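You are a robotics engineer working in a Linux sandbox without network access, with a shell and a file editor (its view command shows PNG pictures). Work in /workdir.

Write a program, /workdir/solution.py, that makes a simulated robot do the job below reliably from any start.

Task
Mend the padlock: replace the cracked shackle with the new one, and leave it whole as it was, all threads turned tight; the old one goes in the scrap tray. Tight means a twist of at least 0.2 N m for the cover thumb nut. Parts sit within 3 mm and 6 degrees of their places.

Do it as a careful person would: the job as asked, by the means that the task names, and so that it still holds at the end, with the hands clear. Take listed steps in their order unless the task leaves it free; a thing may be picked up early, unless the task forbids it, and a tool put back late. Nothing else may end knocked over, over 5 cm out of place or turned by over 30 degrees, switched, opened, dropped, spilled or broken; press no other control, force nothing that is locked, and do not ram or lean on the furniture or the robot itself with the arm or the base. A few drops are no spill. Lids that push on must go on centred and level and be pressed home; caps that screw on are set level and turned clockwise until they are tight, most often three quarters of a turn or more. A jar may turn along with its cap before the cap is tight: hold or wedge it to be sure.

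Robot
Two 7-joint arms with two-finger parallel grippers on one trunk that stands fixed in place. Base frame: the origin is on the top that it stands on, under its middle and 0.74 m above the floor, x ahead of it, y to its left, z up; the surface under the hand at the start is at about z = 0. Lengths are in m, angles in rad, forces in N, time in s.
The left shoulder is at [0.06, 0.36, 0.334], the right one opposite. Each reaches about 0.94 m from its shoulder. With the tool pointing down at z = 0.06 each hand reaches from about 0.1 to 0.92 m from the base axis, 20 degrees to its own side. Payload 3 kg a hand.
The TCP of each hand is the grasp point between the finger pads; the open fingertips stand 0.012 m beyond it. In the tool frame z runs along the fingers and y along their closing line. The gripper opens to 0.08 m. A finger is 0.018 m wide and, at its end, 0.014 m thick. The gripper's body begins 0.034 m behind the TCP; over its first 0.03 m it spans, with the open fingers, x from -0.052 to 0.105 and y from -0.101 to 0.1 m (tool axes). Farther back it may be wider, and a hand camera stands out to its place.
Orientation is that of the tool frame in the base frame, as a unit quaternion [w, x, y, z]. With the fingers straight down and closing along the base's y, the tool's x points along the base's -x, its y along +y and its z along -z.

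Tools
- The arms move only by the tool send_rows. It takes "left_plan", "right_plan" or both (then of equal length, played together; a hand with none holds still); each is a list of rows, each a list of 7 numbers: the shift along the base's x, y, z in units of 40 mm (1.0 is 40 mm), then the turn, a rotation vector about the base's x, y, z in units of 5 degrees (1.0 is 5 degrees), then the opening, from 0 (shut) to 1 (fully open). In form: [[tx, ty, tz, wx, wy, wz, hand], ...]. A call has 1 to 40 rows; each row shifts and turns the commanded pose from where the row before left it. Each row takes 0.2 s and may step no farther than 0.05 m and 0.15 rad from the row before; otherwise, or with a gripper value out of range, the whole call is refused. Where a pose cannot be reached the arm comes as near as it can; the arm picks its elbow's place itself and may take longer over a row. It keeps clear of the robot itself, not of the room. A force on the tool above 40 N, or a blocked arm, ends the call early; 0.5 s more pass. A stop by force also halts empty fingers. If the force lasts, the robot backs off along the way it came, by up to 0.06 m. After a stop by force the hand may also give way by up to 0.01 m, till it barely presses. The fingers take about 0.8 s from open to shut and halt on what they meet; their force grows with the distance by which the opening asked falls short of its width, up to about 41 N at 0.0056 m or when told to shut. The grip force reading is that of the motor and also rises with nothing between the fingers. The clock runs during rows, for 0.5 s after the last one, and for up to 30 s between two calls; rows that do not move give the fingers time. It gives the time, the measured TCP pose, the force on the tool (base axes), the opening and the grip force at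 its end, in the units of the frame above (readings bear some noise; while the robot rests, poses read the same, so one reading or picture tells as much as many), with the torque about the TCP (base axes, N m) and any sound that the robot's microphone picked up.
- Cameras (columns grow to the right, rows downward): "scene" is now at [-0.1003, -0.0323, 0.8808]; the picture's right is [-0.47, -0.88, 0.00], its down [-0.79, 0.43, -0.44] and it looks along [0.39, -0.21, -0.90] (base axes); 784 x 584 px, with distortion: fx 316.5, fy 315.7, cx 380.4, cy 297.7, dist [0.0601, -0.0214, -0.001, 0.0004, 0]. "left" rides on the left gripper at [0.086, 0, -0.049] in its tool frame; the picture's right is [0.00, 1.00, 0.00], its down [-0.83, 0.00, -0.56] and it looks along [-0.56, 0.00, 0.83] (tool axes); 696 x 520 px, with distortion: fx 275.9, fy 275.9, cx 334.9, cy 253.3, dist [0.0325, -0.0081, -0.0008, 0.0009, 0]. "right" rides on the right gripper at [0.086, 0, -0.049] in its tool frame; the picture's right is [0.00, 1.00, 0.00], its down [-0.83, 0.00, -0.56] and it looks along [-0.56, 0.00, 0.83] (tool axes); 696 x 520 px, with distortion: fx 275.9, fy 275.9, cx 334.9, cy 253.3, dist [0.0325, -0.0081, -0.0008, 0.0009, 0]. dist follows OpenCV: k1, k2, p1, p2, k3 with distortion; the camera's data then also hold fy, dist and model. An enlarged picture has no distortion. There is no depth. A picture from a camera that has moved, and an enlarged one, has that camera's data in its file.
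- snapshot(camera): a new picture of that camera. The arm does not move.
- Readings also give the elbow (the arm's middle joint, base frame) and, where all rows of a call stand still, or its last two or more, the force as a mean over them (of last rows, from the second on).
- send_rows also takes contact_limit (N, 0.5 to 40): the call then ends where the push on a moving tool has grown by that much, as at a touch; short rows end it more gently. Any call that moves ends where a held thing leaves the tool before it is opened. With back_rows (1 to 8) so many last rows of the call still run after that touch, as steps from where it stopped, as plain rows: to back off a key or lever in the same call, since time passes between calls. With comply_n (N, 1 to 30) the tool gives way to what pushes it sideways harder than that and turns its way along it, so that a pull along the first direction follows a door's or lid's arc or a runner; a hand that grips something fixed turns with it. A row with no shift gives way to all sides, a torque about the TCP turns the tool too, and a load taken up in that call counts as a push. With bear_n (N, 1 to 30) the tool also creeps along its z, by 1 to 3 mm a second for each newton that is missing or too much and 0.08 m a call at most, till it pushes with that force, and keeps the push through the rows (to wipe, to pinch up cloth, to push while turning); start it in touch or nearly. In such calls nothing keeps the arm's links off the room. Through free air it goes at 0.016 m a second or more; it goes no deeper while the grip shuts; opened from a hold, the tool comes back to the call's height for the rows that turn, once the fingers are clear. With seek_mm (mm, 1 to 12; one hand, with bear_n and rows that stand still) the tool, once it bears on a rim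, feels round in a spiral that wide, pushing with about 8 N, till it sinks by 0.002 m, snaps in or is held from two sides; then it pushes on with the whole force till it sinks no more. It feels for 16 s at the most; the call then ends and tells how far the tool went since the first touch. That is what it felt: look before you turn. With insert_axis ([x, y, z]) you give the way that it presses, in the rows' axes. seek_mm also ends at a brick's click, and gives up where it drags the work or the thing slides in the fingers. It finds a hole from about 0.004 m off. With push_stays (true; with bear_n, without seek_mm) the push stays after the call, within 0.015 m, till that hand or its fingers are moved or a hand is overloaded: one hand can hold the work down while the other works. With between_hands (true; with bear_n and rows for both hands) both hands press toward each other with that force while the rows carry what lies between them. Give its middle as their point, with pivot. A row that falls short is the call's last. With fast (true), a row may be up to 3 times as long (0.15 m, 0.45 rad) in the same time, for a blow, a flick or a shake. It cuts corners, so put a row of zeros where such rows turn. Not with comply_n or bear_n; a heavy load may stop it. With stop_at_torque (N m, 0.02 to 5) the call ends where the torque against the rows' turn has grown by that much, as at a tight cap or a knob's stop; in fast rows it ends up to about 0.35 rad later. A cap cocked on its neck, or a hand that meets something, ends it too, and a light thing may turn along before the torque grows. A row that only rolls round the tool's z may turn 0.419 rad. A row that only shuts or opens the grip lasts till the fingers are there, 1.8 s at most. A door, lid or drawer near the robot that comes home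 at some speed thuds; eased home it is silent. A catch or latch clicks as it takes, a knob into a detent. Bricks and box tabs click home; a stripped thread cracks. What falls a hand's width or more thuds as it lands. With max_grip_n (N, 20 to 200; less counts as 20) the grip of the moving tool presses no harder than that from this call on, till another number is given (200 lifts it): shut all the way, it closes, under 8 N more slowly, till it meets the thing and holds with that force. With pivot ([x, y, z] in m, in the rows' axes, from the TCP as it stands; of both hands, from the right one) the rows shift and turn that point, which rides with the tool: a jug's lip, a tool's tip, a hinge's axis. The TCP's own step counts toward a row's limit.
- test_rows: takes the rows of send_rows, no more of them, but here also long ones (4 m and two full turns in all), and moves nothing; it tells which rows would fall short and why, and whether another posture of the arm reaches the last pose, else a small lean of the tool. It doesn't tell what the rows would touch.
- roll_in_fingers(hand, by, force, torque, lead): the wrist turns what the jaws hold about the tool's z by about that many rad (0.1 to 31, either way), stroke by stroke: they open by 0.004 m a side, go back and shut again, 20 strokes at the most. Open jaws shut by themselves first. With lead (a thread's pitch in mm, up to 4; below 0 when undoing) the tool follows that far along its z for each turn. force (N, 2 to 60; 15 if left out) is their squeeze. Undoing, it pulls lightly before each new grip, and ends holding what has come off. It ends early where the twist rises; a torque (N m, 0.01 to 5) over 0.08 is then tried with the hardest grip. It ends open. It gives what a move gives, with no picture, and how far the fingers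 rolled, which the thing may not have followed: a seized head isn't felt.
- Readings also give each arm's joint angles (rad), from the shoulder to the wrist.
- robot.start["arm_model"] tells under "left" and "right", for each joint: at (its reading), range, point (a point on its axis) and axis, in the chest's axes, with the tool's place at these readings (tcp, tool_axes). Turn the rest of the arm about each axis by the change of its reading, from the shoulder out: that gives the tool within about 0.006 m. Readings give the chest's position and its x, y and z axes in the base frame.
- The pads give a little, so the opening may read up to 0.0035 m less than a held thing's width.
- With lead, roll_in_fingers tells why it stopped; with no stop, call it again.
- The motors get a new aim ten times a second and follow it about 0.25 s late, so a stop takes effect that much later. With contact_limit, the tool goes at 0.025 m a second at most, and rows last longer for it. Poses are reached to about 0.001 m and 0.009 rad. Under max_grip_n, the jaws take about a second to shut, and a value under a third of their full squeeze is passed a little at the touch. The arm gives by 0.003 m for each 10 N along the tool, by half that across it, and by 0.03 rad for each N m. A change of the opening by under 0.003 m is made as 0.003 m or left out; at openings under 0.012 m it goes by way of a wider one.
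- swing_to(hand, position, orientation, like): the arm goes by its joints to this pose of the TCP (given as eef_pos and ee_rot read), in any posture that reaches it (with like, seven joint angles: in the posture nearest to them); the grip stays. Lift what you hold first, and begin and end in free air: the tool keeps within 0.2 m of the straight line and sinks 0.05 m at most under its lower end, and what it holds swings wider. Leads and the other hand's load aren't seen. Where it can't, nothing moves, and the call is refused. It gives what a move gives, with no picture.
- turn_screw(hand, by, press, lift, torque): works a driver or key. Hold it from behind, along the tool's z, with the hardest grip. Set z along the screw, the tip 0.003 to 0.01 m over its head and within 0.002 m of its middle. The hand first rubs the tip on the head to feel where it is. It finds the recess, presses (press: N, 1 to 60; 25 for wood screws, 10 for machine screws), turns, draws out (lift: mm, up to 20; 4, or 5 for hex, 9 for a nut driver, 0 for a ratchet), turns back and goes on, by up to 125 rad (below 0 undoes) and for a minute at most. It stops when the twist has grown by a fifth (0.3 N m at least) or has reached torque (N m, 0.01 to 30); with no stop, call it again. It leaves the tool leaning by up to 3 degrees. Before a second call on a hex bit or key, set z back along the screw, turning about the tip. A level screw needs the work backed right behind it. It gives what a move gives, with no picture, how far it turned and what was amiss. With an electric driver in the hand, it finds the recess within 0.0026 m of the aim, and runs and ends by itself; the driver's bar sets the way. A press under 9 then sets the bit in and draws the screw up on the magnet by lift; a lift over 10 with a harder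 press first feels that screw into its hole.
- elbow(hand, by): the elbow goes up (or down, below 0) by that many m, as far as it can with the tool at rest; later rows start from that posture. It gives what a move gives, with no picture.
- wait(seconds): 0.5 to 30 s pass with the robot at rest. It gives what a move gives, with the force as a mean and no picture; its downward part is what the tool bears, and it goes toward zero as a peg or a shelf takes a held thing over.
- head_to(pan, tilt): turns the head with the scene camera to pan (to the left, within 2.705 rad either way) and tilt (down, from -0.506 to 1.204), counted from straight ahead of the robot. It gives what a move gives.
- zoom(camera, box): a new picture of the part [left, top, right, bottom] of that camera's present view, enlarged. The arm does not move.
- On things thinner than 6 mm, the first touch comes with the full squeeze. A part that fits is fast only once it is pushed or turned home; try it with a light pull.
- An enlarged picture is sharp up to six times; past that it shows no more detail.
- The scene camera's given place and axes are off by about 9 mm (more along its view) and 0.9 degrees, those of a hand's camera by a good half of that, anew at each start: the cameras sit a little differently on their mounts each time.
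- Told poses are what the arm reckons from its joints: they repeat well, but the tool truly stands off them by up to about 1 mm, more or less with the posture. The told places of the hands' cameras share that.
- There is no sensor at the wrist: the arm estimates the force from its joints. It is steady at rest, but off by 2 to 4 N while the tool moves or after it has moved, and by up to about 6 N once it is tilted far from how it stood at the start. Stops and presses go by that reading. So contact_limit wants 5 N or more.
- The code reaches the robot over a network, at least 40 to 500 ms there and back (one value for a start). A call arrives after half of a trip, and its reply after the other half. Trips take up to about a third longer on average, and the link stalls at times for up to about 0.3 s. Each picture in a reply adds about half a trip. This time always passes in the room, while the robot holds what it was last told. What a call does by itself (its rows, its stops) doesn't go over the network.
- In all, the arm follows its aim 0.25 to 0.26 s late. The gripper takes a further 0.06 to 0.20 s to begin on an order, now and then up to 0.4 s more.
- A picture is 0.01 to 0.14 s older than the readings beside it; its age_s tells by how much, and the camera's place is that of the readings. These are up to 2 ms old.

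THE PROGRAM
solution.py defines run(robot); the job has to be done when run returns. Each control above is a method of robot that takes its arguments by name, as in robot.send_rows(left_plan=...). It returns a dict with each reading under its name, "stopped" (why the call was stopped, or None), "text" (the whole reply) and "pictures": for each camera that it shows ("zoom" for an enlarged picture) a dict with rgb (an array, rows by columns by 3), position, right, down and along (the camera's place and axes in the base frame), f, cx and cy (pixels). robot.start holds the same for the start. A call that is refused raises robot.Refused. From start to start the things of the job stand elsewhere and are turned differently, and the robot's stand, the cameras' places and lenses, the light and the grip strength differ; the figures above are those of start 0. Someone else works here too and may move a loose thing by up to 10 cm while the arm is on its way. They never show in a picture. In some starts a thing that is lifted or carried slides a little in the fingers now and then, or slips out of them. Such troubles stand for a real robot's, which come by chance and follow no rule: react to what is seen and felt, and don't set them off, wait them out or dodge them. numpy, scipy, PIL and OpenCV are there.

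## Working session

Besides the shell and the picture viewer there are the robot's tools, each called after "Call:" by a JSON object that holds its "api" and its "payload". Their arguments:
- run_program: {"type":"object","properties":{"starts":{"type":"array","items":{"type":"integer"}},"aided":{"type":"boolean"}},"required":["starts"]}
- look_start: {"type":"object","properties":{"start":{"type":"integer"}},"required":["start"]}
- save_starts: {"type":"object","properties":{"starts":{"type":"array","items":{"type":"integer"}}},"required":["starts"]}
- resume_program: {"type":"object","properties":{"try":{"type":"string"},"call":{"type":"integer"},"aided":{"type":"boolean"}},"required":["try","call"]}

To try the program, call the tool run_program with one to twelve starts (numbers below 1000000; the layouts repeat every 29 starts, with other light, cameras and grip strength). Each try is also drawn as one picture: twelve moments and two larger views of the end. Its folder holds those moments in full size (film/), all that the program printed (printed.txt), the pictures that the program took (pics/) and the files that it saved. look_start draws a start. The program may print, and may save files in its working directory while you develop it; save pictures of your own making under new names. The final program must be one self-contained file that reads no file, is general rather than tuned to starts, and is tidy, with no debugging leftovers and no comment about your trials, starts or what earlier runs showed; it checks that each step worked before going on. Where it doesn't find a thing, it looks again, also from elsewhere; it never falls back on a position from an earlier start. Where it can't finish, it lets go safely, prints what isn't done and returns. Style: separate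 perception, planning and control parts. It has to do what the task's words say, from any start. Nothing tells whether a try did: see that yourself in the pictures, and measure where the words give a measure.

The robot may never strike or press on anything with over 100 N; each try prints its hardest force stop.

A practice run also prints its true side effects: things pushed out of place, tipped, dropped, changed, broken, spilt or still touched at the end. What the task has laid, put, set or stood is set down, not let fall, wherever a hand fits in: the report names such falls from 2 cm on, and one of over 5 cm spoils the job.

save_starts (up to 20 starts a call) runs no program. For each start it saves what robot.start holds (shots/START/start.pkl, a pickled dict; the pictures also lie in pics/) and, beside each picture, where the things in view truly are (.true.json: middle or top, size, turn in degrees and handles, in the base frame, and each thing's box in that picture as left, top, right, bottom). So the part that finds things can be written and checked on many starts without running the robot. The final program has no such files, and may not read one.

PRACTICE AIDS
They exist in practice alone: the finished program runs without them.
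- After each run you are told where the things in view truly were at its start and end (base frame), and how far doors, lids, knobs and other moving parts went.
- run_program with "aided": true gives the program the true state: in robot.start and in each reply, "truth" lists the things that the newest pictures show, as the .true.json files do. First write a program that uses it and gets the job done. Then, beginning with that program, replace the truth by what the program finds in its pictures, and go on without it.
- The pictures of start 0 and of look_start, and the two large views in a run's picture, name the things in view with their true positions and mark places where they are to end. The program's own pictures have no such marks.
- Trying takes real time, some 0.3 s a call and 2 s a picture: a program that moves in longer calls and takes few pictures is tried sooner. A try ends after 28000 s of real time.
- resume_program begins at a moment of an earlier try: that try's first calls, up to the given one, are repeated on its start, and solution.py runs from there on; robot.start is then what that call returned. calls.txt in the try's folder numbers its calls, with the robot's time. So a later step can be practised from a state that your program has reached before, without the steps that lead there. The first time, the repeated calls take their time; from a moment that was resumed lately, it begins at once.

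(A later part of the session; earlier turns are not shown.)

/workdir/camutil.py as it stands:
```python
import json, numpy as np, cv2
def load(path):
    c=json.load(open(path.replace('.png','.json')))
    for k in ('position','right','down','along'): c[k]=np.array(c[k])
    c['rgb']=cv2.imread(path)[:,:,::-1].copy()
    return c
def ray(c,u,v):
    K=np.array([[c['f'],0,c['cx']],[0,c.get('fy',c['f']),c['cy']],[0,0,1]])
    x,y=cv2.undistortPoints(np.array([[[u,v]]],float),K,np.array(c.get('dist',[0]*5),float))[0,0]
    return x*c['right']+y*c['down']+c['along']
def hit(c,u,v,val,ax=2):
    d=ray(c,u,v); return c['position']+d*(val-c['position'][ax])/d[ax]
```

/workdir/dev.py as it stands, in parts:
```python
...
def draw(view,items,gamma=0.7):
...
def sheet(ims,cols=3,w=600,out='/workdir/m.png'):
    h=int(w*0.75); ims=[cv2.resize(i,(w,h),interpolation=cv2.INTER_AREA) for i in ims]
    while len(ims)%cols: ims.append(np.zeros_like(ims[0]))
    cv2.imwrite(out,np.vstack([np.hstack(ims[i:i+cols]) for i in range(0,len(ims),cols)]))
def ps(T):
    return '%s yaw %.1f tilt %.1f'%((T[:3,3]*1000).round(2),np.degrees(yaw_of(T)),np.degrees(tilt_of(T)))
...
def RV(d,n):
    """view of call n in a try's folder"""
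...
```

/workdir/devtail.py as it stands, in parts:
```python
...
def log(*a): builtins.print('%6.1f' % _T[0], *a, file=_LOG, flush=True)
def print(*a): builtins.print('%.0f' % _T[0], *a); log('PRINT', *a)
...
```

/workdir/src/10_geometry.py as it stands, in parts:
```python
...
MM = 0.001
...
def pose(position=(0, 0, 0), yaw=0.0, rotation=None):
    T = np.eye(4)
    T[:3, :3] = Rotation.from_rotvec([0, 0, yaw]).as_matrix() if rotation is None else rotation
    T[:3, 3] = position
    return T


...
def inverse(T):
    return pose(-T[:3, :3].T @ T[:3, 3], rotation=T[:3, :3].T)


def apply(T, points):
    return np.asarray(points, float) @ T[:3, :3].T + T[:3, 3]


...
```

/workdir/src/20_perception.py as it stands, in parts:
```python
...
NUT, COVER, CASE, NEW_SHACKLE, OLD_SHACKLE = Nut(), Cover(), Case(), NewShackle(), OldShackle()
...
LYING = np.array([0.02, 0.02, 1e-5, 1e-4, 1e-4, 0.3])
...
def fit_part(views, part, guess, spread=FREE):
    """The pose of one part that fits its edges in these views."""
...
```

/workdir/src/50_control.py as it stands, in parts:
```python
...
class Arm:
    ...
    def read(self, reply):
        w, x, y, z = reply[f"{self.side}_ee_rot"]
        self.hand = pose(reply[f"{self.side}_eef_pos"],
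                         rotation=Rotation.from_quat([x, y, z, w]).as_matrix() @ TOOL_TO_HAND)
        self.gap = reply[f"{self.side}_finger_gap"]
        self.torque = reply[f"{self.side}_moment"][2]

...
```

```bash
cd /workdir; awk '$1>=215' runs/018_start5/log.txt | grep -v "^ *[0-9.]*    [.#]" | cut -c1-170 
```

```text
 215.6 fit_leaning cover 2 views (157.0 -29.7 34.9) yaw 0.4 tilt 0.2 sup 0.95
 215.6 recognise cover -> (157.0 -29.7 35.0) yaw 0.4 tilt 0.0 sup 0.95 flat 
 221.7 sink True goal (157.0 -29.7 41.0) yaw -89.6 off [0.1 0.4 0.1]
 223.4 fit_leaning cover 1 views (157.3 -30.3 34.9) yaw 0.3 tilt 0.2 sup 0.95
 223.4 see_load IN HAND (1.1 0.1 -6.3) yaw 90.1 tilt 0.4 sup 0.95 | held (0.5 0.0 -6.2) yaw 90.0 tilt 0.0
 225.3       TRUTH padlock cover [0.157, -0.029, 0.038] -90.0 1
 225.3 fit_leaning cover 1 views (157.7 -29.8 42.0) yaw 0.3 tilt 0.8 sup 0.95
 225.3 see_load IN HAND (1.2 0.3 -6.4) yaw 90.2 tilt 0.5 sup 0.95 | held (0.5 0.0 -6.2) yaw 90.0 tilt 0.0
 225.3 plan_places 27 ['(247.8 41.6 19.0) yaw 30.2', '(253.7 41.6 19.0) yaw 0.2', '(247.8 41.6 19.0) yaw -149.8']
 230.6 PRINT Trying again: the cover slipped out of the fingers.
 234.2       TRUTH padlock cover [0.249, 0.042, 0.015] -60.0 0
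 234.2       TRUTH padlock case [0.157, -0.029, 0.028] -90.0 0
 234.2 fit_leaning cover 1 views (248.9 42.0 18.4) yaw 30.6 tilt 0.5 sup 0.96
 234.2 recognise cover -> (248.7 42.2 19.0) yaw 30.6 tilt 0.0 sup 0.96 flat 
 234.2 locate === cover (248.7 42.2 19.0) yaw 30.6 tilt 0.0 sup 0.96 flat
 236.4 measure_lock True (157.1 -29.7 27.0) yaw 0.1 tilt 0.0
 236.4 fit_leaning cracked shackle 1 views (198.5 -30.5 25.3) yaw -2.0 tilt 10.1 sup 0.83
 236.4 recognise cracked shackle -> (198.3 -31.2 21.0) yaw -0.0 tilt 0.0 sup 0.61 flat spot 0.263
 236.4 locate === cracked shackle (198.3 -31.2 21.0) yaw -0.0 tilt 0.0 sup 0.61 flat
 236.4 plan_grips cracked shackle ['[-1.  0.  0.] w54 0.00 (197.3 -31.2 29.5) yaw -0.0', '[-1.  0.  0.] w54 0.40 (197.3 -31.2 29.5) yaw 180.0', '[14. 17.  0.] w10 2.65 (2
 239.6 measure_lock True (157.1 -29.6 27.0) yaw 0.1 tilt 0.0
 243.8 sink True goal (197.3 -29.5 29.5) yaw 0.1 off [ 1.  -0.1  1. ]
 245.7 fit_leaning cracked shackle 1 views (195.1 -29.3 24.1) yaw -0.1 tilt 2.6 sup 0.83
 245.7 see_load IN HAND (-2.2 0.4 -6.3) yaw -0.1 tilt 2.7 sup 0.83 | held (1.0 0.0 -9.4) yaw 0.0 tilt 0.0
 257.9 sink True goal (178.7 -218.0 26.4) yaw -89.8 off [ 0.3 -0.7  3. ]
 260.2    ? 185 left hand would fall short: row 2 (row 2: the arm would meet the other arm; short by 0.02 m and 0.0 rad; no clear posture reaches the last pose from h
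 260.2    ? 186 left hand would fall short: row 2 (row 2: the arm would meet the other arm; short by 0.02 m and 0.0 rad; no clear posture reaches the last pose from h
 260.2    ? 187 left hand would fall short: row 2 (row 2: the arm would meet the other arm; short by 0.02 m and 0.0 rad; no clear posture reaches the last pose from h
 260.2    ? 188 left hand would fall short: row 7 (row 7: the arm would meet the other arm; short by 0.019 m and 0.0 rad; no clear posture reaches the last pose from 
 260.2    ? 189 left hand would fall short: row 2 (row 2: the arm would meet the other arm; short by 0.022 m and 0.349 rad; no clear posture reaches the last pose fro
 260.2    ? 190 left hand would fall short: row 2, 3 (row 2: the arm would meet the robot's body; short by 0.0 m and 0.279 rad; no clear posture reaches the last pose
 260.2    ? 191 left hand would fall short: row 3 (row 3: the arm would meet the robot's body; short by 0.0 m and 0.489 rad; no clear posture reaches the last pose fr
 260.2    ? 192 left hand would fall short: row 8 (row 8: the arm would meet the robot's body; short by 0.03 m and 0.0 rad; no clear posture reaches the last pose fro
 260.2    ? 193 left hand would fall short: row 2 (row 2: the arm would meet the robot's body; short by 0.007 m and 0.122 rad; no clear posture reaches the last pose 
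 260.2    ? 194 left hand would fall short: row 3 (row 3: the arm would meet the other arm; short by 0.015 m and 0.0 rad; no clear posture reaches the last pose from 
 260.2    ? 195 left hand would fall short: row 2, 3 (row 2: the arm would meet the other arm; short by 0.021 m and 0.0 rad; no clear posture reaches the last pose fr
 260.2    ? 196 left hand would fall short: row 8 (row 8: the arm would meet the other arm; short by 0.015 m and 0.0 rad; no clear posture reaches the last pose from 
 260.2    ? 197 left hand would fall short: row 2, 3 (row 2: the arm would meet the robot's body; short by 0.01 m and 0.262 rad; another posture of the arm reaches th
 260.2    ? 198 left hand would fall short: row 2, 3, 4 (row 2: the arm would meet the robot's body; short by 0.0 m and 0.279 rad; another posture of the arm reaches 
 265.6       TRUTH cracked shackle [0.179, -0.203, 0.02] -180.0 0
 265.6 fit_leaning cracked shackle 1 views (178.6 -219.5 21.1) yaw -89.2 tilt 1.6 sup 0.88
 265.6 recognise cracked shackle -> (178.8 -219.8 20.0) yaw -89.6 tilt 0.0 sup 0.91 flat spot 0.263
 265.6 locate === cracked shackle (178.8 -219.8 20.0) yaw -89.6 tilt 0.0 sup 0.91 flat
 281.8 fit_leaning new shackle 1 views (203.1 131.6 25.1) yaw 44.4 tilt 0.5 sup 0.87
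 281.8 recognise new shackle -> (203.6 132.0 24.0) yaw 44.0 tilt 0.0 sup 0.86 flat spot 0.036
 281.8 locate === new shackle (203.6 132.0 24.0) yaw 44.0 tilt 0.0 sup 0.86 flat
 281.8 plan_grips new shackle ['[-1.  0.  0.] w54 0.00 (202.9 131.3 32.5) yaw 44.0', '[-1.  0.  0.] w54 0.40 (202.9 131.3 32.5) yaw -136.0', '[-13.   0.   0.] w54 1.00 (1
 283.3 fit_leaning new shackle 2 views (202.9 131.7 24.8) yaw 44.4 tilt 0.9 sup 0.95
 283.3 recognise new shackle -> (203.6 132.2 24.0) yaw 44.1 tilt 0.0 sup 0.86 flat spot 0.043
 289.4 sink True goal (202.9 131.5 32.5) yaw 44.1 off [-1.2 -0.2 -1.3]
 291.3 fit_leaning new shackle 1 views (202.5 131.8 24.7) yaw 44.3 tilt 0.7 sup 0.73
 291.3 see_load IN HAND (0.9 -0.1 -6.7) yaw 0.2 tilt 0.6 sup 0.73 | held (1.9 -0.0 -7.4) yaw -0.0 tilt 0.0
 293.4       TRUTH new shackle [0.19, 0.12, 0.032] -46.0 0
 293.4 fit_leaning new shackle 1 views (206.3 134.7 31.6) yaw 43.9 tilt 1.7 sup 0.67
 293.4 see_load IN HAND (5.0 -0.6 -8.1) yaw -0.1 tilt 1.7 sup 0.67 | held (1.9 -0.0 -7.4) yaw -0.0 tilt 0.0
 293.4 fit_in False
 293.4 fit_leaning new shackle 1 views (202.9 132.1 32.7) yaw 44.2 tilt 0.3 sup 0.67
 293.4 see_load IN HAND (0.8 -0.2 -7.0) yaw 0.2 tilt 0.4 sup 0.67 | held (6.0 -0.5 -8.8) yaw -0.4 tilt 2.3
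 293.4 plan_places 27 ['(196.2 130.0 24.0) yaw 0.2', '(162.2 129.9 24.0) yaw -179.8', '(248.2 -72.2 16.0) yaw 90.2']
 298.0       TRUTH new shackle [0.177, 0.13, 0.039] -89.0 1
 298.0 fit_leaning new shackle 1 views (194.8 131.4 39.7) yaw 0.8 tilt 0.5 sup 0.72
 298.0 see_load IN HAND (1.0 0.9 -6.8) yaw 0.3 tilt 0.6 sup 0.72 | held (1.8 -0.1 -7.6) yaw -0.1 tilt 0.6
 303.6 sink True goal (194.4 130.1 28.9) yaw 0.3 off [0.2 0.5 2.5]
 307.4       TRUTH new shackle [0.178, 0.13, 0.024] -89.0 0
 307.4 fit_leaning new shackle 1 views (195.8 131.1 24.9) yaw 0.9 tilt 1.7 sup 0.96
 307.4 recognise new shackle -> (195.8 131.1 24.0) yaw 1.0 tilt 0.0 sup 0.93 flat spot 0.019
 307.4 locate === new shackle (195.8 131.1 24.0) yaw 1.0 tilt 0.0 sup 0.93 flat
 307.4 plan_grips new shackle ['[-1.  0.  0.] w54 0.00 (194.8 131.1 32.5) yaw 1.0', '[-1.  0.  0.] w54 0.40 (194.8 131.1 32.5) yaw -179.0', '[-13.   0.   0.] w54 1.00 (18
 308.9 fit_leaning new shackle 2 views (195.8 131.3 24.7) yaw 0.9 tilt 0.7 sup 0.97
 308.9 recognise new shackle -> (195.7 131.3 24.0) yaw 0.9 tilt 0.0 sup 0.88 flat spot 0.040
 314.9 sink True goal (194.7 131.3 32.5) yaw 0.9 off [-0.3 -0.1  0.1]
 316.6       TRUTH new shackle [0.178, 0.131, 0.024] -89.0 0
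 316.6 fit_leaning new shackle 1 views (195.5 132.4 24.6) yaw 0.8 tilt 0.7 sup 0.78
 316.6 see_load IN HAND (1.0 1.1 -8.0) yaw -0.2 tilt 1.0 sup 0.78 | held (1.1 -0.0 -8.6) yaw -0.0 tilt 0.0
 318.6       TRUTH new shackle [0.178, 0.131, 0.032] -89.0 1
 318.6 fit_leaning new shackle 1 views (195.5 132.2 33.2) yaw 0.8 tilt 1.2 sup 0.74
 318.6 see_load IN HAND (0.9 1.0 -7.6) yaw -0.3 tilt 1.1 sup 0.74 | held (1.1 -0.0 -8.6) yaw -0.0 tilt 0.0
 322.5       TRUTH new shackle [0.202, -0.03, 0.045] -90.0 0
 322.5 measure_lock True (158.6 -28.5 27.0) yaw 0.1 tilt 0.0
 324.1       TRUTH new shackle [0.183, -0.028, 0.038] -90.0 0
 324.1 fit_leaning new shackle 1 views (200.8 -27.3 39.4) yaw 0.5 tilt 0.4 sup 0.79
 324.1 see_load IN HAND (0.8 0.8 -7.5) yaw 0.4 tilt 0.6 sup 0.79 | held (1.1 -0.0 -8.6) yaw -0.0 tilt 0.0
 329.2 sink True goal (200.1 -28.4 27.6) yaw 0.1 off [ 0.1 -0.2  2.1]
 332.7 fit_in True
 334.3       TRUTH new shackle [0.182, -0.029, 0.021] -90.0 0
 334.3 measure_lock True (158.8 -28.8 27.0) yaw 0.1 tilt 0.0
 334.3 fit_leaning new shackle 1 views (200.2 -28.8 21.0) yaw -0.0 tilt 9.9 sup 0.64
 334.3 recognise new shackle -> (200.2 -28.8 21.0) yaw -0.0 tilt 9.9 sup 0.64 spot 0.029
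 334.3 locate === new shackle (200.2 -28.8 21.0) yaw -0.0 tilt 9.9 sup 0.64
 334.3 plan_grips new shackle ['[22.  0.  0.] w10 2.50 (222.2 -28.8 30.7) yaw 90.0', '[14. 17.  0.] w10 2.50 (214.2 -12.1 33.0) yaw 139.9']
 338.2 measure_lock True (158.7 -28.8 27.0) yaw 0.2 tilt 0.0
 338.2 fit_leaning new shackle 2 views (200.5 -28.0 21.6) yaw 1.7 tilt 0.8 sup 0.65
 338.2 recognise new shackle -> None 
 338.2 PRINT Trying again: the new shackle is no longer where it was.
 342.5 measure_lock True (158.6 -28.6 27.0) yaw 0.2 tilt 0.0
 342.5 fit_leaning new shackle 1 views (200.1 -28.4 22.6) yaw 0.4 tilt 1.1 sup 0.68
 342.5 recognise new shackle -> (200.7 -27.9 21.0) yaw 0.8 tilt 0.0 sup 0.68 flat spot 0.041
 342.5 locate === new shackle (200.7 -27.9 21.0) yaw 0.8 tilt 0.0 sup 0.68 flat
 344.6 fit_leaning cover 1 views (250.5 43.2 19.4) yaw 30.5 tilt 0.6 sup 0.97
 344.6 recognise cover -> (250.5 43.3 19.0) yaw 30.6 tilt 0.0 sup 0.97 flat 
 344.6 locate === cover (250.5 43.3 19.0) yaw 30.6 tilt 0.0 sup 0.97 flat
 344.6 plan_grips cover ['[0. 0. 0.] w56 0.00 (250.5 43.3 25.0) yaw 120.6', '[ 0. 12.  0.] w56 1.00 (244.4 53.6 25.0) yaw 120.6']
 346.6 fit_leaning cover 2 views (250.5 43.2 19.5) yaw 30.6 tilt 0.5 sup 0.96
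 346.6 recognise cover -> (250.5 43.4 19.0) yaw 30.6 tilt 0.0 sup 0.97 flat 
 352.4 sink True goal (250.5 43.4 25.0) yaw 120.6 off [0.1 0.1 0.1]
 354.2       TRUTH padlock cover [0.25, 0.043, 0.015] -60.0 0
 354.2 fit_leaning cover 1 views (251.2 43.8 19.6) yaw 30.6 tilt 0.6 sup 0.97
 354.2 see_load IN HAND (-0.0 -1.2 -5.4) yaw -90.0 tilt 0.6 sup 0.97 | held (0.0 0.0 -6.0) yaw -90.0 tilt 0.0
 356.0       TRUTH padlock cover [0.25, 0.043, 0.023] -60.0 0
 356.0 fit_leaning cover 1 views (251.1 44.0 27.4) yaw 30.6 tilt 1.0 sup 0.97
 356.0 see_load IN HAND (-0.4 -1.1 -5.7) yaw -90.1 tilt 0.6 sup 0.97 | held (0.0 0.0 -6.0) yaw -90.0 tilt 0.0
 359.2       TRUTH padlock cover [0.159, 0.031, 0.06] -90.0 0
 359.2 measure_lock True (158.7 -28.5 27.0) yaw 0.1 tilt 0.0
 361.2       TRUTH padlock cover [0.159, -0.029, 0.054] -90.0 1
 361.2 fit_leaning cover 1 views (159.3 -27.6 58.0) yaw -0.0 tilt 0.5 sup 0.96
 361.2 see_load IN HAND (0.5 -0.7 -6.0) yaw -89.9 tilt 0.3 sup 0.96 | held (0.0 0.0 -6.0) yaw -90.0 tilt 0.0
 368.6 sink True goal (159.2 -29.1 39.8) yaw 90.0 off [-0.6  0.1  1.9]
 370.6 fit_in True
 372.4       TRUTH padlock cover [0.158, -0.03, 0.031] -90.0 0
 372.4       TRUTH padlock case [0.158, -0.029, 0.028] -90.0 0
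 372.4 fit_leaning cover 1 views (159.9 -28.5 35.0) yaw 0.0 tilt 0.3 sup 0.97
 372.4 recognise cover -> (160.0 -28.1 34.0) yaw -0.1 tilt 0.0 sup 0.97 flat 
 372.4 locate === cover (160.0 -28.1 34.0) yaw -0.1 tilt 0.0 sup 0.97 flat
 374.2 fit_leaning thumb nut 1 views (153.7 58.6 26.0) yaw 0.1 tilt 1.7 sup 0.86
 374.2 recognise thumb nut -> (153.8 58.9 24.0) yaw 0.1 tilt 0.0 sup 0.77 flat 
 374.2 locate === thumb nut (153.8 58.9 24.0) yaw 0.1 tilt 0.0 sup 0.77 flat
 374.2 plan_grips thumb nut ['[0 0 0] w26 0.00 (153.8 58.9 26.5) yaw 90.1', '[0 0 0] w26 0.00 (153.8 58.9 26.5) yaw 105.1', '[0 0 0] w26 0.00 (153.8 58.9 26.5) yaw 75.1']
 375.8 fit_leaning thumb nut 2 views (153.7 58.7 25.1) yaw 0.1 tilt 0.8 sup 0.84
 375.8 recognise thumb nut -> (153.5 59.5 24.0) yaw 0.1 tilt 0.0 sup 0.70 flat 
 381.6 sink True goal (153.5 59.5 26.5) yaw 90.1 off [ 0.1 -1.  -0.1]
 383.1       TRUTH cover thumb nut [0.153, 0.058, 0.018] -165.0 1
 383.1 fit_leaning thumb nut 1 views (154.3 58.2 25.0) yaw -0.2 tilt 0.6 sup 0.57
 383.1 see_load IN HAND (-0.3 -0.8 -1.5) yaw -90.0 tilt 0.5 sup 0.57 | held (1.0 0.0 -2.5) yaw -90.0 tilt 0.0
 385.0       TRUTH cover thumb nut [0.154, 0.059, 0.026] -165.0 1
 385.0 fit_leaning thumb nut 1 views (154.9 58.5 33.3) yaw -0.2 tilt 0.7 sup 0.59
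 385.0 see_load IN HAND (-0.1 -1.2 -1.1) yaw -90.0 tilt 0.6 sup 0.59 | held (1.0 0.0 -2.5) yaw -90.0 tilt 0.0
 387.9       TRUTH cover thumb nut [0.131, 0.026, 0.063] -139.0 1
 387.9 measure_lock True (159.8 -28.8 27.0) yaw 0.0 tilt 0.0
 389.9       TRUTH cover thumb nut [0.149, -0.03, 0.057] -139.0 1
 389.9 fit_leaning thumb nut 1 views (150.3 -29.6 64.0) yaw 25.9 tilt 0.2 sup 0.73
 389.9 see_load IN HAND (-0.4 -1.2 -1.5) yaw -90.0 tilt 0.2 sup 0.73 | held (1.0 0.0 -2.5) yaw -90.0 tilt 0.0
 393.3 sink False goal (149.2 -29.7 54.5) yaw 116.0 off [-0.1  0.2  4.9]
 394.4       TRUTH cover thumb nut [0.149, -0.03, 0.054] -139.0 1
 394.4 fit_leaning thumb nut 1 views (150.3 -29.6 62.0) yaw 25.9 tilt 0.3 sup 0.72
 394.4 see_load IN HAND (-0.6 -1.1 -1.3) yaw -90.0 tilt 0.2 sup 0.72 | held (1.0 0.0 -2.5) yaw -90.0 tilt 0.0
 398.2 sink False goal (150.1 -29.7 54.5) yaw 116.0 off [-0.   0.1  4.9]
 399.3       TRUTH cover thumb nut [0.15, -0.03, 0.054] -139.0 0
 399.3 fit_leaning thumb nut 1 views (150.9 -29.8 61.7) yaw 26.2 tilt 0.1 sup 0.73
 399.3 see_load IN HAND (-0.4 -0.8 -1.6) yaw -90.0 tilt 0.3 sup 0.73 | held (1.0 0.0 -2.5) yaw -90.0 tilt 0.0
 404.9 sink False goal (149.2 -28.8 54.5) yaw 116.0 off [-0.  -0.4  5. ]
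 405.9       TRUTH cover thumb nut [0.149, -0.029, 0.054] -139.0 1
 405.9 fit_leaning thumb nut 1 views (150.3 -29.1 61.5) yaw 26.1 tilt 0.6 sup 0.71
 405.9 see_load IN HAND (-0.4 -1.3 -1.1) yaw -90.0 tilt 0.4 sup 0.71 | held (1.0 0.0 -2.5) yaw -90.0 tilt 0.0
 411.8 sink True goal (148.3 -29.7 54.5) yaw 116.0 off [-0.4  0.1  2. ]
 414.0 fit_in True
 417.4       TRUTH new shackle [0.183, -0.029, 0.021] -90.0 0
 417.4       TRUTH padlock cover [0.159, -0.03, 0.031] -90.0 0
 417.4       TRUTH cover thumb nut [0.147, -0.03, 0.048] -139.0 0
 417.4       TRUTH padlock case [0.158, -0.03, 0.028] -90.0 0
 423.3 measure_lock False (159.8 -28.8 27.0) yaw 0.0 tilt 0.0
 423.3 gauge_nut (148.8 -28.8 54.3) yaw 26.0 tilt 0.2 sup 0.93
 423.3 locate === thumb nut (148.8 -28.8 54.3) yaw 26.0 tilt 0.2 sup 0.93
 431.4 sink True goal (148.8 -28.8 56.5) yaw -98.0 off [-0.4 -0.3 -0.4]
 456.7 firm_up idle 0.05 twist 0.07
 477.4 firm_up idle 0.05 twist 0.09
 563.1 firm_up idle 0.01 twist 0.16
 576.4 firm_up idle 0.01 twist 0.54
 580.8       TRUTH new shackle [0.184, -0.03, 0.021] -90.0 0
 580.8       TRUTH padlock cover [0.159, -0.03, 0.031] -92.0 0
 580.8       TRUTH cover thumb nut [0.148, -0.03, 0.041] -165.0 0
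 580.8       TRUTH cracked shackle [0.18, -0.203, 0.02] -180.0 0
 580.8       TRUTH padlock case [0.159, -0.03, 0.028] -91.0 0
 580.8       TRUTH scrap tray [0.179, -0.202, 0.023] -90.0 0
 586.8 measure_lock True (160.6 -29.1 27.0) yaw -1.4 tilt 0.0
 586.8 gauge_nut (149.1 -28.8 48.4) yaw -0.0 tilt 0.0 sup 0.93
 586.8 locate === thumb nut (149.1 -28.8 48.4) yaw -0.0 tilt 0.0 sup 0.93
 586.8 PRINT The thumb nut is down and bore 0.54 N m.
 593.9 PRINT The padlock is mended.
```

```bash
cd /workdir; cat > /tmp/t7.py <<'E'
import sys,pickle; sys.path.insert(0,'/workdir')
from dev import *
for d in ('018_start5','018_start19'):
  C=pickle.load(open('runs/'+d+'/corr.pkl','rb'))
  for n in sorted(C)[::2]:
    v=RV(d,n); m=inverse(v.hand)@v.told
    tcp=apply(v.told,apply(inverse(m0),[0,0,0])) if 'm0' in dir() else 0
    if 'm0' not in dir(): m0=m
    print(n,(m[:3,3]*1000).round(2),np.degrees(Rotation.from_matrix(m0[:3,:3].T@m[:3,:3]).as_rotvec()).round(2), (C[n][0][:3,3]*1000).round(1))
  del m0
E
python3 /tmp/t7.py; grep calibrate runs/018_start*/log.txt | cut -c1-200
```

```text
11 [-84.94   0.65  47.39] [0. 0. 0.] [0. 0. 0.]
17 [-86.81  -0.76  47.49] [-0.04 -0.11  0.05] [0. 0. 0.]
23 [-85.68  -1.6   47.29] [-0.07  0.02 -0.01] [-1.9  2.3  3.9]
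29 [-84.77   0.37  47.41] [-0.07  0.06 -0.12] [-1.9  2.3  3.9]
40 [-86.35  -0.27  49.77] [-0.09 -0.05  0.02] [0. 0. 0.]
46 [-85.91   0.5   49.74] [-0.04 -0.09 -0.08] [0. 0. 0.]
52 [-85.66   0.24  49.48] [-0.02 -0.13 -0.01] [-4.   3.4 -7.4]
58 [-86.12  -0.25  49.57] [-0.03 -0.08  0.01] [-4.   3.4 -7.4]
64 [-85.71   0.6   49.91] [ 0.03 -0.13 -0.05] [-4.   3.6 -6.9]
121 [-86.09  -0.45  49.53] [-0.05 -0.02 -0.07] [-4.   3.6 -6.9]
132 [-86.21  -0.36  49.47] [-0.   -0.1  -0.09] [-4.   3.6 -6.9]
144 [-86.4   -0.17  49.28] [-0.05 -0.02 -0.07] [-4.   3.6 -6.9]
150 [-85.51  -0.33  49.5 ] [-0.   -0.03 -0.08] [-4.   3.6 -6.9]
158 [-8.55e+01  4.00e-02  4.95e+01] [-0.03 -0.08 -0.06] [-4.   3.6 -6.9]
168 [-85.56  -0.4   49.42] [-0.15 -0.09 -0.01] [-4.   3.6 -6.9]
175 [-86.5   -0.3   49.57] [-0.06 -0.07 -0.05] [-4.   3.6 -6.9]
209 [-84.79  -0.26  47.77] [-0.07 -0.01  0.03] [-1.5  1.9  4.1]
218 [-84.75  -0.36  47.34] [-0.05 -0.03 -0.06] [-1.5  1.9  4.1]
221 [-84.76  -0.22  47.14] [-0.05 -0.02 -0.08] [-1.5  1.9  4.1]
233 [-84.88   0.56  47.42] [-0.07 -0.11 -0.11] [-1.5  1.9  4.1]
242 [-84.88   0.92  47.19] [-0.13 -0.05  0.06] [-1.5  1.9  4.1]
247 [-84.79   0.77  47.36] [-0.11 -0.08 -0.05] [-1.5  1.9  4.1]
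258 [-84.79   0.47  47.16] [-0.14 -0.08 -0.05] [-1.5  1.9  4.1]
266 [-85.43  -1.02  47.33] [-0.1  -0.06 -0.02] [-1.5  1.9  4.1]
272 [-86.    -1.46  47.55] [-0.04 -0.11 -0.01] [-1.5  1.9  4.1]
280 [-85.91  -1.27  47.45] [-0.03 -0.09  0.06] [-1.5  1.9  4.1]
286 [-85.2   -1.05  47.34] [ 0.01 -0.01  0.  ] [-1.5  1.9  4.1]
298 [-85.48  -1.18  47.25] [-0.08 -0.04 -0.02] [-1.5  1.9  4.1]
307 [-85.53  -1.28  47.22] [-0.11  0.03 -0.04] [-1.5  1.9  4.1]
312 [-85.92  -1.19  47.66] [-0.01 -0.14 -0.08] [-1.5  1.9  4.1]
319 [-85.73  -1.43  47.61] [ 0.   -0.06 -0.05] [-1.5  1.9  4.1]
331 [-85.56  -1.52  47.66] [-0.02 -0.09  0.05] [-1.5  1.9  4.1]
344 [-87.4   -0.1   47.23] [-0.08 -0.06  0.06] [-1.5  1.9  4.1]
454 [-84.46   0.11  47.35] [-0.1  0.   0. ] [-1.5  1.9  4.1]
11 [-86.95  -1.12  47.68] [0. 0. 0.] [0. 0. 0.]
17 [-85.34   1.35  47.26] [-0.2  -0.03  0.12] [0. 0. 0.]
23 [-86.96   0.76  47.49] [-0.07  0.    0.09] [ 2.7  0.5 -8.4]
29 [-86.67  -0.95  47.55] [ 0.02 -0.07  0.02] [ 2.7  0.5 -8.4]
40 [-85.94   0.53  49.16] [-0.08 -0.1   0.03] [0. 0. 0.]
46 [-86.1   -0.27  49.26] [-0.27 -0.09  0.03] [0. 0. 0.]
52 [-8.630e+01  1.000e-02  4.936e+01] [-0.29 -0.14  0.15] [ 4.7  2.  -4.5]
58 [-85.97   0.48  49.05] [-0.05 -0.11  0.07] [ 4.7  2.  -4.5]
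64 [-85.98  -1.    49.61] [-0.21  0.03 -0.02] [ 3.9  1.6 -3.9]
127 [-85.76  -0.56  49.53] [-0.09  0.02  0.15] [ 3.9  1.6 -3.9]
138 [-85.93   0.51  49.49] [-0.09 -0.05 -0.  ] [ 3.9  1.6 -3.9]
150 [-85.91   0.46  49.52] [ 0.05 -0.21  0.02] [ 3.9  1.6 -3.9]
156 [-86.53  -0.38  49.42] [-0.15 -0.14  0.01] [ 3.9  1.6 -3.9]
164 [-86.4  -0.   49.3] [-0.17 -0.25 -0.02] [ 3.9  1.6 -3.9]
175 [-86.13   0.15  49.53] [-0.13 -0.04 -0.  ] [ 3.9  1.6 -3.9]
181 [-85.7    0.26  49.37] [-0.   -0.08  0.01] [ 3.9  1.6 -3.9]
213 [-86.34  -0.18  49.52] [-0.07 -0.09  0.03] [ 3.9  1.6 -3.9]
224 [-86.24  -1.48  47.52] [-0.02 -0.14  0.12] [ 3.2  0.7 -7.3]
232 [-86.74  -1.3   47.53] [-0.1  -0.05  0.04] [ 3.2  0.7 -7.3]
236 [-87.01  -1.02  47.85] [ 0.   -0.09 -0.05] [ 3.2  0.7 -7.3]
248 [-86.71  -0.66  47.6 ] [-0.01 -0.08  0.05] [ 3.2  0.7 -7.3]
256 [-86.92  -0.86  48.  ] [-0.01 -0.1   0.02] [ 3.2  0.7 -7.3]
262 [-86.7   -0.94  47.67] [ 0.03 -0.15  0.04] [ 3.2  0.7 -7.3]
272 [-86.48  -0.8   47.38] [-0.   -0.15  0.04] [ 3.2  0.7 -7.3]
280 [-87.02  -1.04  47.51] [-0.01 -0.2   0.02] [ 3.2  0.7 -7.3]
286 [-86.79  -1.11  47.2 ] [-0.05 -0.06 -0.03] [ 3.2  0.7 -7.3]
296 [-86.59  -1.02  47.63] [-0.06 -0.12  0.01] [ 3.2  0.7 -7.3]
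305 [-86.3   -1.32  47.74] [ 0.03 -0.16  0.04] [ 3.2  0.7 -7.3]
308 [-86.09  -1.06  47.68] [-0.07 -0.15  0.03] [ 3.2  0.7 -7.3]
320 [-86.44  -1.08  47.67] [-0.09 -0.17 -0.03] [ 3.2  0.7 -7.3]
326 [-86.34  -1.18  47.58] [-0.02 -0.09  0.07] [ 3.2  0.7 -7.3]
329 [-86.24  -1.35  47.68] [-0.01 -0.12  0.04] [ 3.2  0.7 -7.3]
341 [-86.06  -1.3   47.52] [-0.06 -0.12  0.  ] [ 3.2  0.7 -7.3]
349 [-86.34  -1.58  47.42] [-0.03 -0.04  0.05] [ 3.2  0.7 -7.3]
352 [-86.13  -1.22  47.47] [-0.03 -0.1  -0.01] [ 3.2  0.7 -7.3]
361 [-86.38  -1.4   47.4 ] [-0.12 -0.19  0.12] [ 3.2  0.7 -7.3]
370 [-86.12  -1.45  47.47] [-0.08 -0.14  0.01] [ 3.2  0.7 -7.3]
373 [-86.08  -1.31  47.37] [-0.08 -0.14 -0.04] [ 3.2  0.7 -7.3]
385 [-86.44  -1.05  47.58] [-0.14 -0.19  0.02] [ 3.2  0.7 -7.3]
394 [-86.18  -1.31  47.73] [-0.05 -0.07  0.05] [ 3.2  0.7 -7.3]
397 [-86.09  -1.26  47.73] [-0.05 -0.11  0.04] [ 3.2  0.7 -7.3]
409 [-85.93  -1.1   47.66] [-0.04 -0.14  0.13] [ 3.2  0.7 -7.3]
418 [-86.08  -1.29  47.37] [-0.14 -0.16  0.03] [ 3.2  0.7 -7.3]
421 [-85.99  -0.92  47.8 ] [-0.02 -0.11  0.09] [ 3.2  0.7 -7.3]
433 [-86.48  -1.4   47.14] [-0.05 -0.11 -0.07] [ 3.2  0.7 -7.3]
442 [-86.31  -1.18  47.53] [-0.12 -0.11  0.09] [ 3.2  0.7 -7.3]
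445 [-86.26  -1.26  47.33] [-0.09 -0.12  0.04] [ 3.2  0.7 -7.3]
457 [-85.93  -1.12  47.62] [-0.03 -0.09  0.08] [ 3.2  0.7 -7.3]
466 [-86.65  -1.73  47.54] [-0.09 -0.09  0.01] [ 3.2  0.7 -7.3]
469 [-85.94  -1.34  47.72] [-0.09 -0.15  0.11] [ 3.2  0.7 -7.3]
481 [-85.91  -1.57  47.69] [ 0.   -0.07  0.01] [ 3.2  0.7 -7.3]
runs/018_start16/log.txt:  24.1 calibrate [  1.2  -3.7 -12.3] [0.11 0.16 0.37] case (157.3 -30.2 27.0) yaw -0.2 tilt 0.0
runs/018_start16/log.txt:  33.9 calibrate [0.1 1.1 0.4] [ 0.41 -0.09 -0.59] case (157.3 -30.4 27.0) yaw 0.3 tilt 0.0
runs/018_start16/log.txt:  59.1 calibrate [ 0.7 -0.7  8.7] [0.38 0.41 0.24] case (158.3 -29.3 27.0) yaw 0.1 tilt 0.0
runs/018_start16/log.txt:  68.9 calibrate [-0.5  0.5  0.7] [0.23 0.21 0.17] case (158.6 -29.2 27.0) yaw 0.0 tilt 0.0
runs/018_start19/log.txt:  23.0 calibrate [ 2.7  0.5 -8.4] [-0.33 -0.07  0.09] case (157.0 -31.3 27.0) yaw 0.5 tilt 0.0
runs/018_start19/log.txt:  32.7 calibrate [0.4 0.2 1.2] [ 0.06 -0.2   0.24] case (156.7 -31.1 27.0) yaw 0.0 tilt 0.0
runs/018_start19/log.txt:  57.4 calibrate [ 4.7  2.  -4.5] [-0.24 -0.12 -0.13] case (157.8 -29.5 27.0) yaw -0.5 tilt 0.0
runs/018_start19/log.txt:  67.1 calibrate [-0.8 -0.3  0.6] [-0.08  0.33 -0.4 ] case (157.9 -29.5 27.0) yaw -0.0 tilt 0.0
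runs/018_start2/log.txt:  23.9 calibrate [-3.6 -1.4 -3. ] [0.39 0.18 0.33] case (158.9 -30.5 27.0) yaw 0.1 tilt 0.0
runs/018_start2/log.txt:  33.9 calibrate [-0.2  0.3  0.8] [0.04 0.01 0.53] case (158.5 -30.2 27.0) yaw -0.5 tilt 0.0
runs/018_start2/log.txt:  58.8 calibrate [1.2 1.2 2.5] [-0.45 -0.22  0.02] case (157.5 -30.0 27.0) yaw -0.1 tilt 0.0
runs/018_start2/log.txt:  68.8 calibrate [-1.5  0.8  0.6] [ 0.28  0.59 -0.13] case (157.6 -30.0 27.0) yaw 0.1 tilt 0.0
runs/018_start5/log.txt:  24.9 calibrate [-1.9  2.3  3.9] [0.25 0.59 0.51] case (159.3 -29.0 27.0) yaw 0.0 tilt 0.0
runs/018_start5/log.txt:  35.8 calibrate [ 0.4 -0.4  0.3] [-0.24 -0.14 -0.42] case (159.6 -29.0 27.0) yaw 0.3 tilt 0.0
runs/018_start5/log.txt:  62.1 calibrate [-4.   3.4 -7.4] [-0.02  0.27  0.13] case (157.8 -30.2 27.0) yaw -0.1 tilt 0.0
runs/018_start5/log.txt:  73.1 calibrate [0.1 0.2 0.5] [ 0.06  0.02 -0.35] case (157.9 -30.1 27.0) yaw 0.2 tilt 0.0
```

```bash
cd /workdir; grep "zoom" runs/018_start5/log.txt | awk '$1>=281 && $1<=345' | cut -c1-100 | tr '\n' ';'; cat > /tmp/t6.py <<'E'
import sys,pickle; sys.path.insert(0,'/workdir')
from dev import *
import re
ims=[]
L=open('runs/018_start5/log.txt').read().split('\n')
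n=None
for l in L:
    m=re.search(r'# (\d+) zoom',l)
    if m: n=int(m.group(1))
    m=re.search(r'fit_leaning new shackle \d views \((\S+) (\S+) (\S+)\) yaw (\S+)',l)
    if m and float(l.split()[0])in(283.3,291.3,293.4,324.1,334.3,338.2,342.5,308.9):
        v=RV('018_start5',n); g=pose(np.array([float(m.group(i)) for i in (1,2,3)])*MM,np.radians(float(m.group(4))))
        f=fit_part([v],NEW_SHACKLE,g,LYING); print(n,l[:90],'|',ps(f.pose),f.support)
        ims.append(draw(v,[(NEW_SHACKLE,f.pose)],1.0))
sheet(ims,3)
E
python3 /tmp/t6.py
```

```text
 281.8    # 209 zoom {'camera': 'right', 'box': [128, 0, 543, 310]}; 283.3    # 212 zoom {'camera': 'right', 'box': [154, 83, 512, 352]}; 291.3    # 218 zoom {'camera': 'right', 'box': [101, 117, 569, 466]}; 293.4    # 220 zoom {'camera': 'right', 'box': [96, 112, 572, 467]}; 293.4    # 221 zoom {'camera': 'right', 'box': [106, 133, 558, 471]}; 298.0    # 224 zoom {'camera': 'right', 'box': [96, 111, 570, 466]}; 307.4    # 233 zoom {'camera': 'right', 'box': [126, 0, 540, 309]}; 308.9    # 236 zoom {'camera': 'right', 'box': [152, 80, 514, 351]}; 316.6    # 242 zoom {'camera': 'right', 'box': [103, 114, 565, 460]}; 318.6    # 244 zoom {'camera': 'right', 'box': [107, 112, 574, 461]}; 322.5    # 247 zoom {'camera': 'right', 'box': [85, 0, 591, 377]}; 324.1    # 250 zoom {'camera': 'right', 'box': [107, 113, 573, 461]}; 334.3    # 258 zoom {'camera': 'right', 'box': [127, 0, 541, 309]}; 338.2    # 261 zoom {'camera': 'right', 'box': [276, 135, 586, 367]}; 342.5    # 266 zoom {'camera': 'right', 'box': [125, 0, 542, 312]}; 344.6    # 269 zoom {'camera': 'right', 'box': [131, 0, 537, 303]};212  283.3 fit_leaning new shackle 2 views (202.9 131.7 24.8) yaw 44.4 tilt 0.9 sup 0.95 | [202.88 131.67  24.8 ] yaw 44.3 tilt 0.0 0.9458333333333333
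218  291.3 fit_leaning new shackle 1 views (202.5 131.8 24.7) yaw 44.3 tilt 0.7 sup 0.73 | [202.42 131.76  24.7 ] yaw 44.6 tilt 0.0 0.7135416666666667
220  293.4 fit_leaning new shackle 1 views (206.3 134.7 31.6) yaw 43.9 tilt 1.7 sup 0.67 | [205.57 134.1   31.6 ] yaw 43.1 tilt 0.0 0.5911458333333333
221  293.4 fit_leaning new shackle 1 views (202.9 132.1 32.7) yaw 44.2 tilt 0.3 sup 0.67 | [202.86 132.2   32.7 ] yaw 44.4 tilt 0.0 0.6592261904761905
236  308.9 fit_leaning new shackle 2 views (195.8 131.3 24.7) yaw 0.9 tilt 0.7 sup 0.97 | [195.58 131.44  24.7 ] yaw 0.9 tilt 0.0 1.0
250  324.1 fit_leaning new shackle 1 views (200.8 -27.3 39.4) yaw 0.5 tilt 0.4 sup 0.79 | [200.75 -27.17  39.4 ] yaw 0.6 tilt 0.0 0.7463541666666667
258  334.3 fit_leaning new shackle 1 views (200.2 -28.8 21.0) yaw -0.0 tilt 9.9 sup 0.64 | [199.88 -28.31  21.  ] yaw 0.4 tilt 0.0 0.4901041666666667
261  338.2 fit_leaning new shackle 2 views (200.5 -28.0 21.6) yaw 1.7 tilt 0.8 sup 0.65 | [200.51 -28.13  21.6 ] yaw 0.8 tilt 0.0 0.6317708333333334
266  342.5 fit_leaning new shackle 1 views (200.1 -28.4 22.6) yaw 0.4 tilt 1.1 sup 0.68 | [200.11 -28.33  22.6 ] yaw 0.9 tilt 0.0 0.6796875
```

View /workdir/m.png

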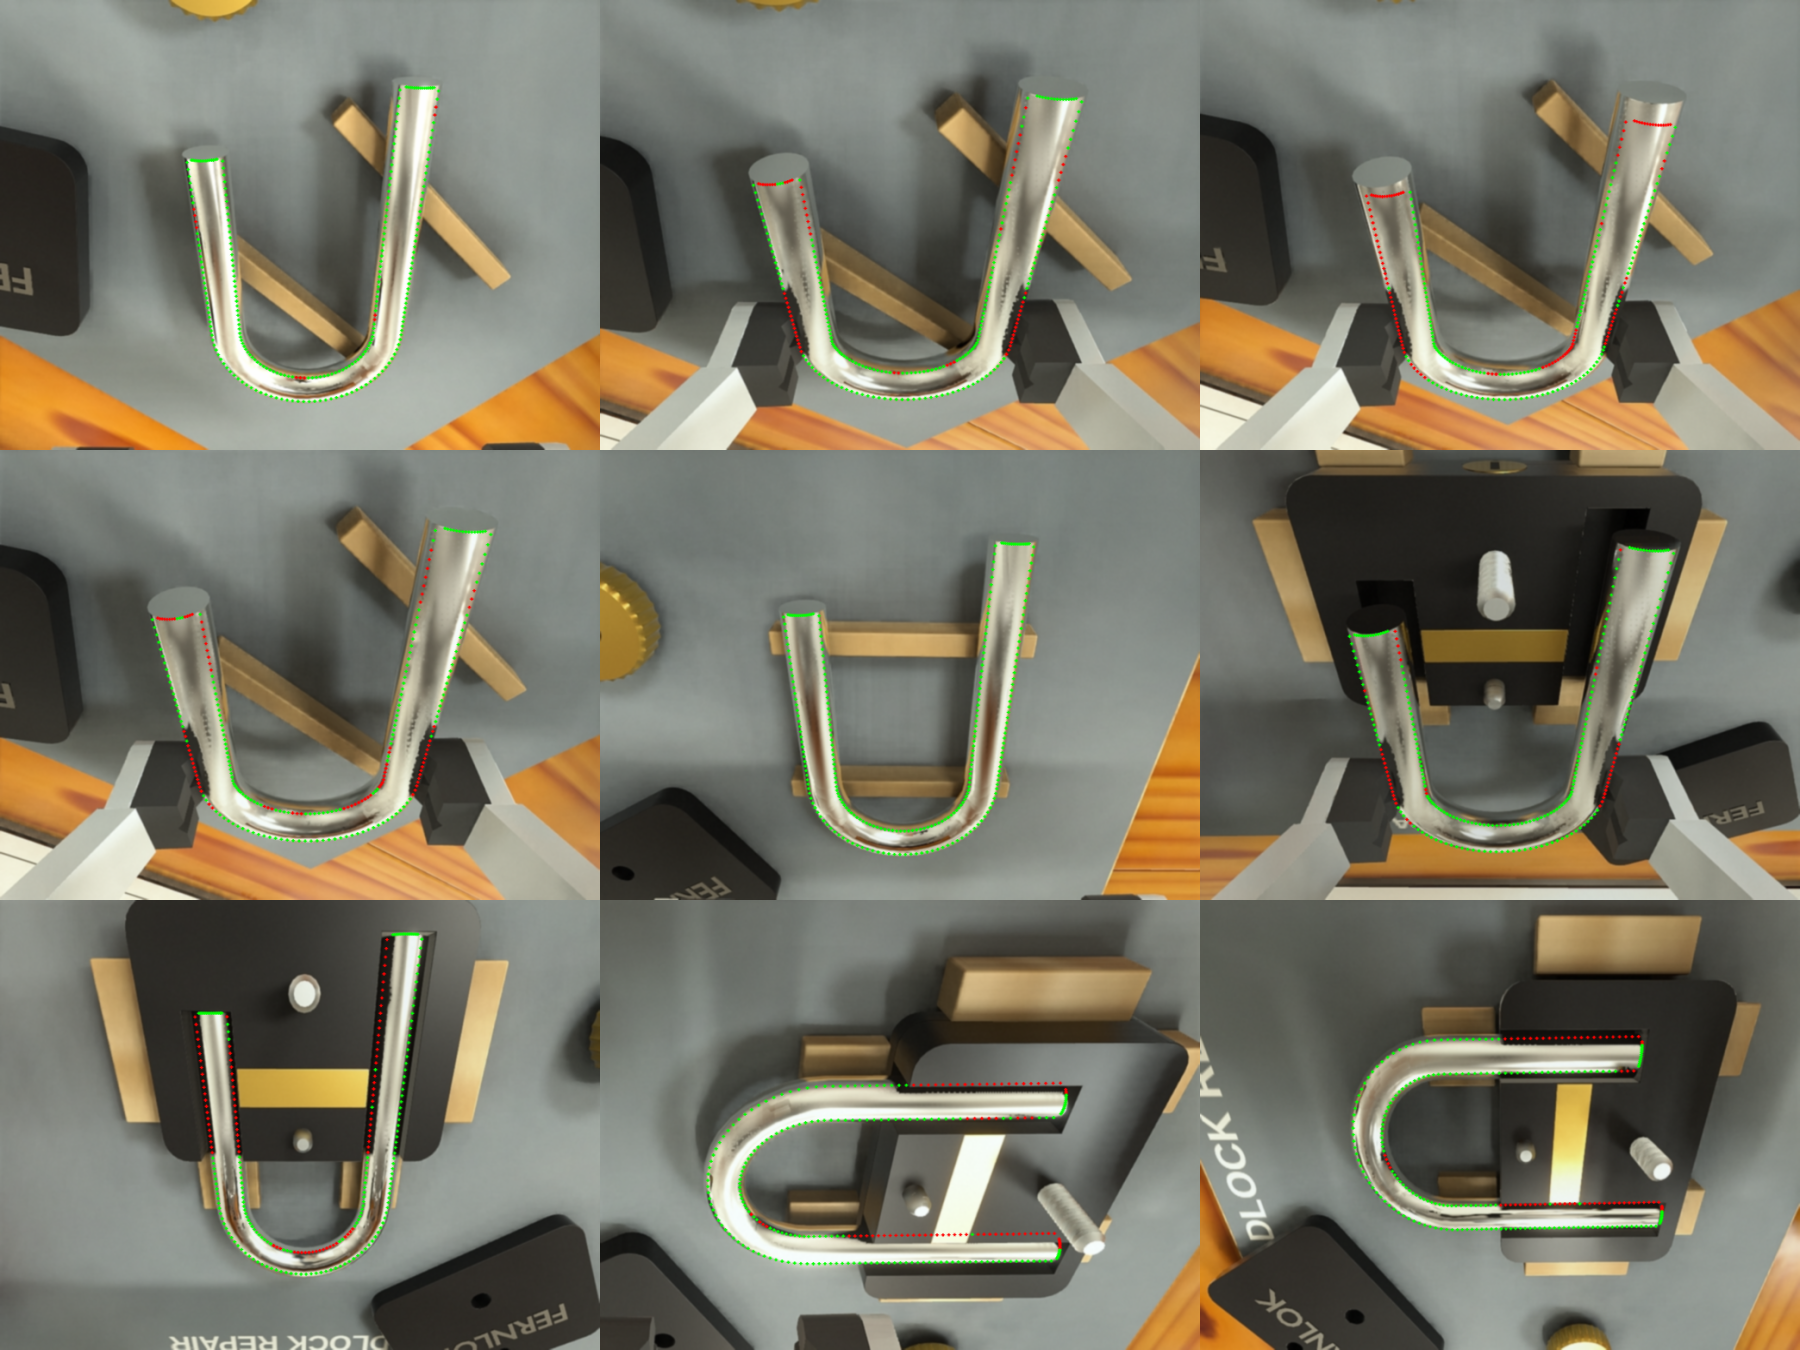

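```bash
cd /workdir; f=$(ls shots/3/pics/*scene*.true.json shots/3/*scene*.true.json 2>/dev/null | head -1); echo $f; python3 - <<'E'
import json,glob
fs=glob.glob('/workdir/shots/3/**/*scene*.true.json',recursive=True)
d=json.load(open(fs[0]))
for t in (d if isinstance(d,list) else d.get('things',d)): print(t)
import collections
S=collections.defaultdict(set)
for s in range(29):
    for f in glob.glob('/workdir/shots/%d/**/*.true.json'%s,recursive=True):
        d=json.load(open(f))
        for t in (d if isinstance(d,list) else d.get('things',d)):
            S[t['name']].add((tuple(t.get('centre',t.get('top',()))),t.get('yaw')))
for k,v in S.items(): print(k,len(v),list(v)[:4])
E
```

```text
shots/3/pics/000_scene.true.json
{'name': 'new shackle', 'centre': [0.255, 0.122, 0.018], 'size': [0.058, 0.092, 0.014], 'yaw': -68.0, 'tilt': 5, 'foot_top_z': [0.006, 0.03], 'box': [282, 278, 313, 312]}
{'name': 'padlock cover', 'centre': [0.158, -0.03, 0.031], 'size': [0.076, 0.056, 0.008], 'yaw': -90.0, 'tilt': 0, 'foot_top_z': [0.027, 0.035], 'box': [347, 299, 382, 328]}
{'name': 'cover thumb nut', 'centre': [0.147, -0.03, 0.042], 'size': [0.026, 0.026, 0.013], 'yaw': -90.0, 'tilt': 0, 'foot_top_z': [0.035, 0.048], 'box': [360, 310, 371, 322]}
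{'name': 'cracked shackle', 'centre': [0.183, -0.03, 0.021], 'size': [0.058, 0.092, 0.014], 'yaw': -90.0, 'tilt': 0, 'foot_top_z': [0.014, 0.028], 'box': [350, 288, 372, 305]}
{'name': 'mend scrap', 'top': [0.178, -0.202, 0.015], 'size': [0.104, 0.134], 'yaw': -90.0}
{'name': 'padlock leaflet', 'centre': [0.443, -0.114, 0.133], 'size': [0.42, 0.193, 0.265], 'yaw': -88.0, 'tilt': 0, 'foot_top_z': [0.0, 0.265], 'box': [262, 99, 460, 261]}
{'name': 'scrap tray', 'centre': [0.178, -0.202, 0.023], 'size': [0.11, 0.14, 0.024], 'yaw': -90.0, 'tilt': 0, 'foot_top_z': [0.011, 0.035], 'box': [404, 261, 461, 323]}
new shackle 29 [((0.136, 0.098, 0.02), -51.0), ((0.248, 0.159, 0.016), -80.0), ((0.204, 0.109, 0.021), 28.0), ((0.163, 0.147, 0.021), 143.0)]
padlock cover 1 [((0.158, -0.03, 0.031), -90.0)]
cover thumb nut 1 [((0.147, -0.03, 0.042), -90.0)]
cracked shackle 1 [((0.183, -0.03, 0.021), -90.0)]
mend scrap 1 [((0.178, -0.202, 0.015), -90.0)]
padlock leaflet 29 [((0.442, 0.095, 0.133), -99.0), ((0.424, -0.01, 0.133), -83.0), ((0.456, -0.031, 0.133), -85.0), ((0.443, -0.114, 0.133), -88.0)]
scrap tray 1 [((0.178, -0.202, 0.023), -90.0)]
```

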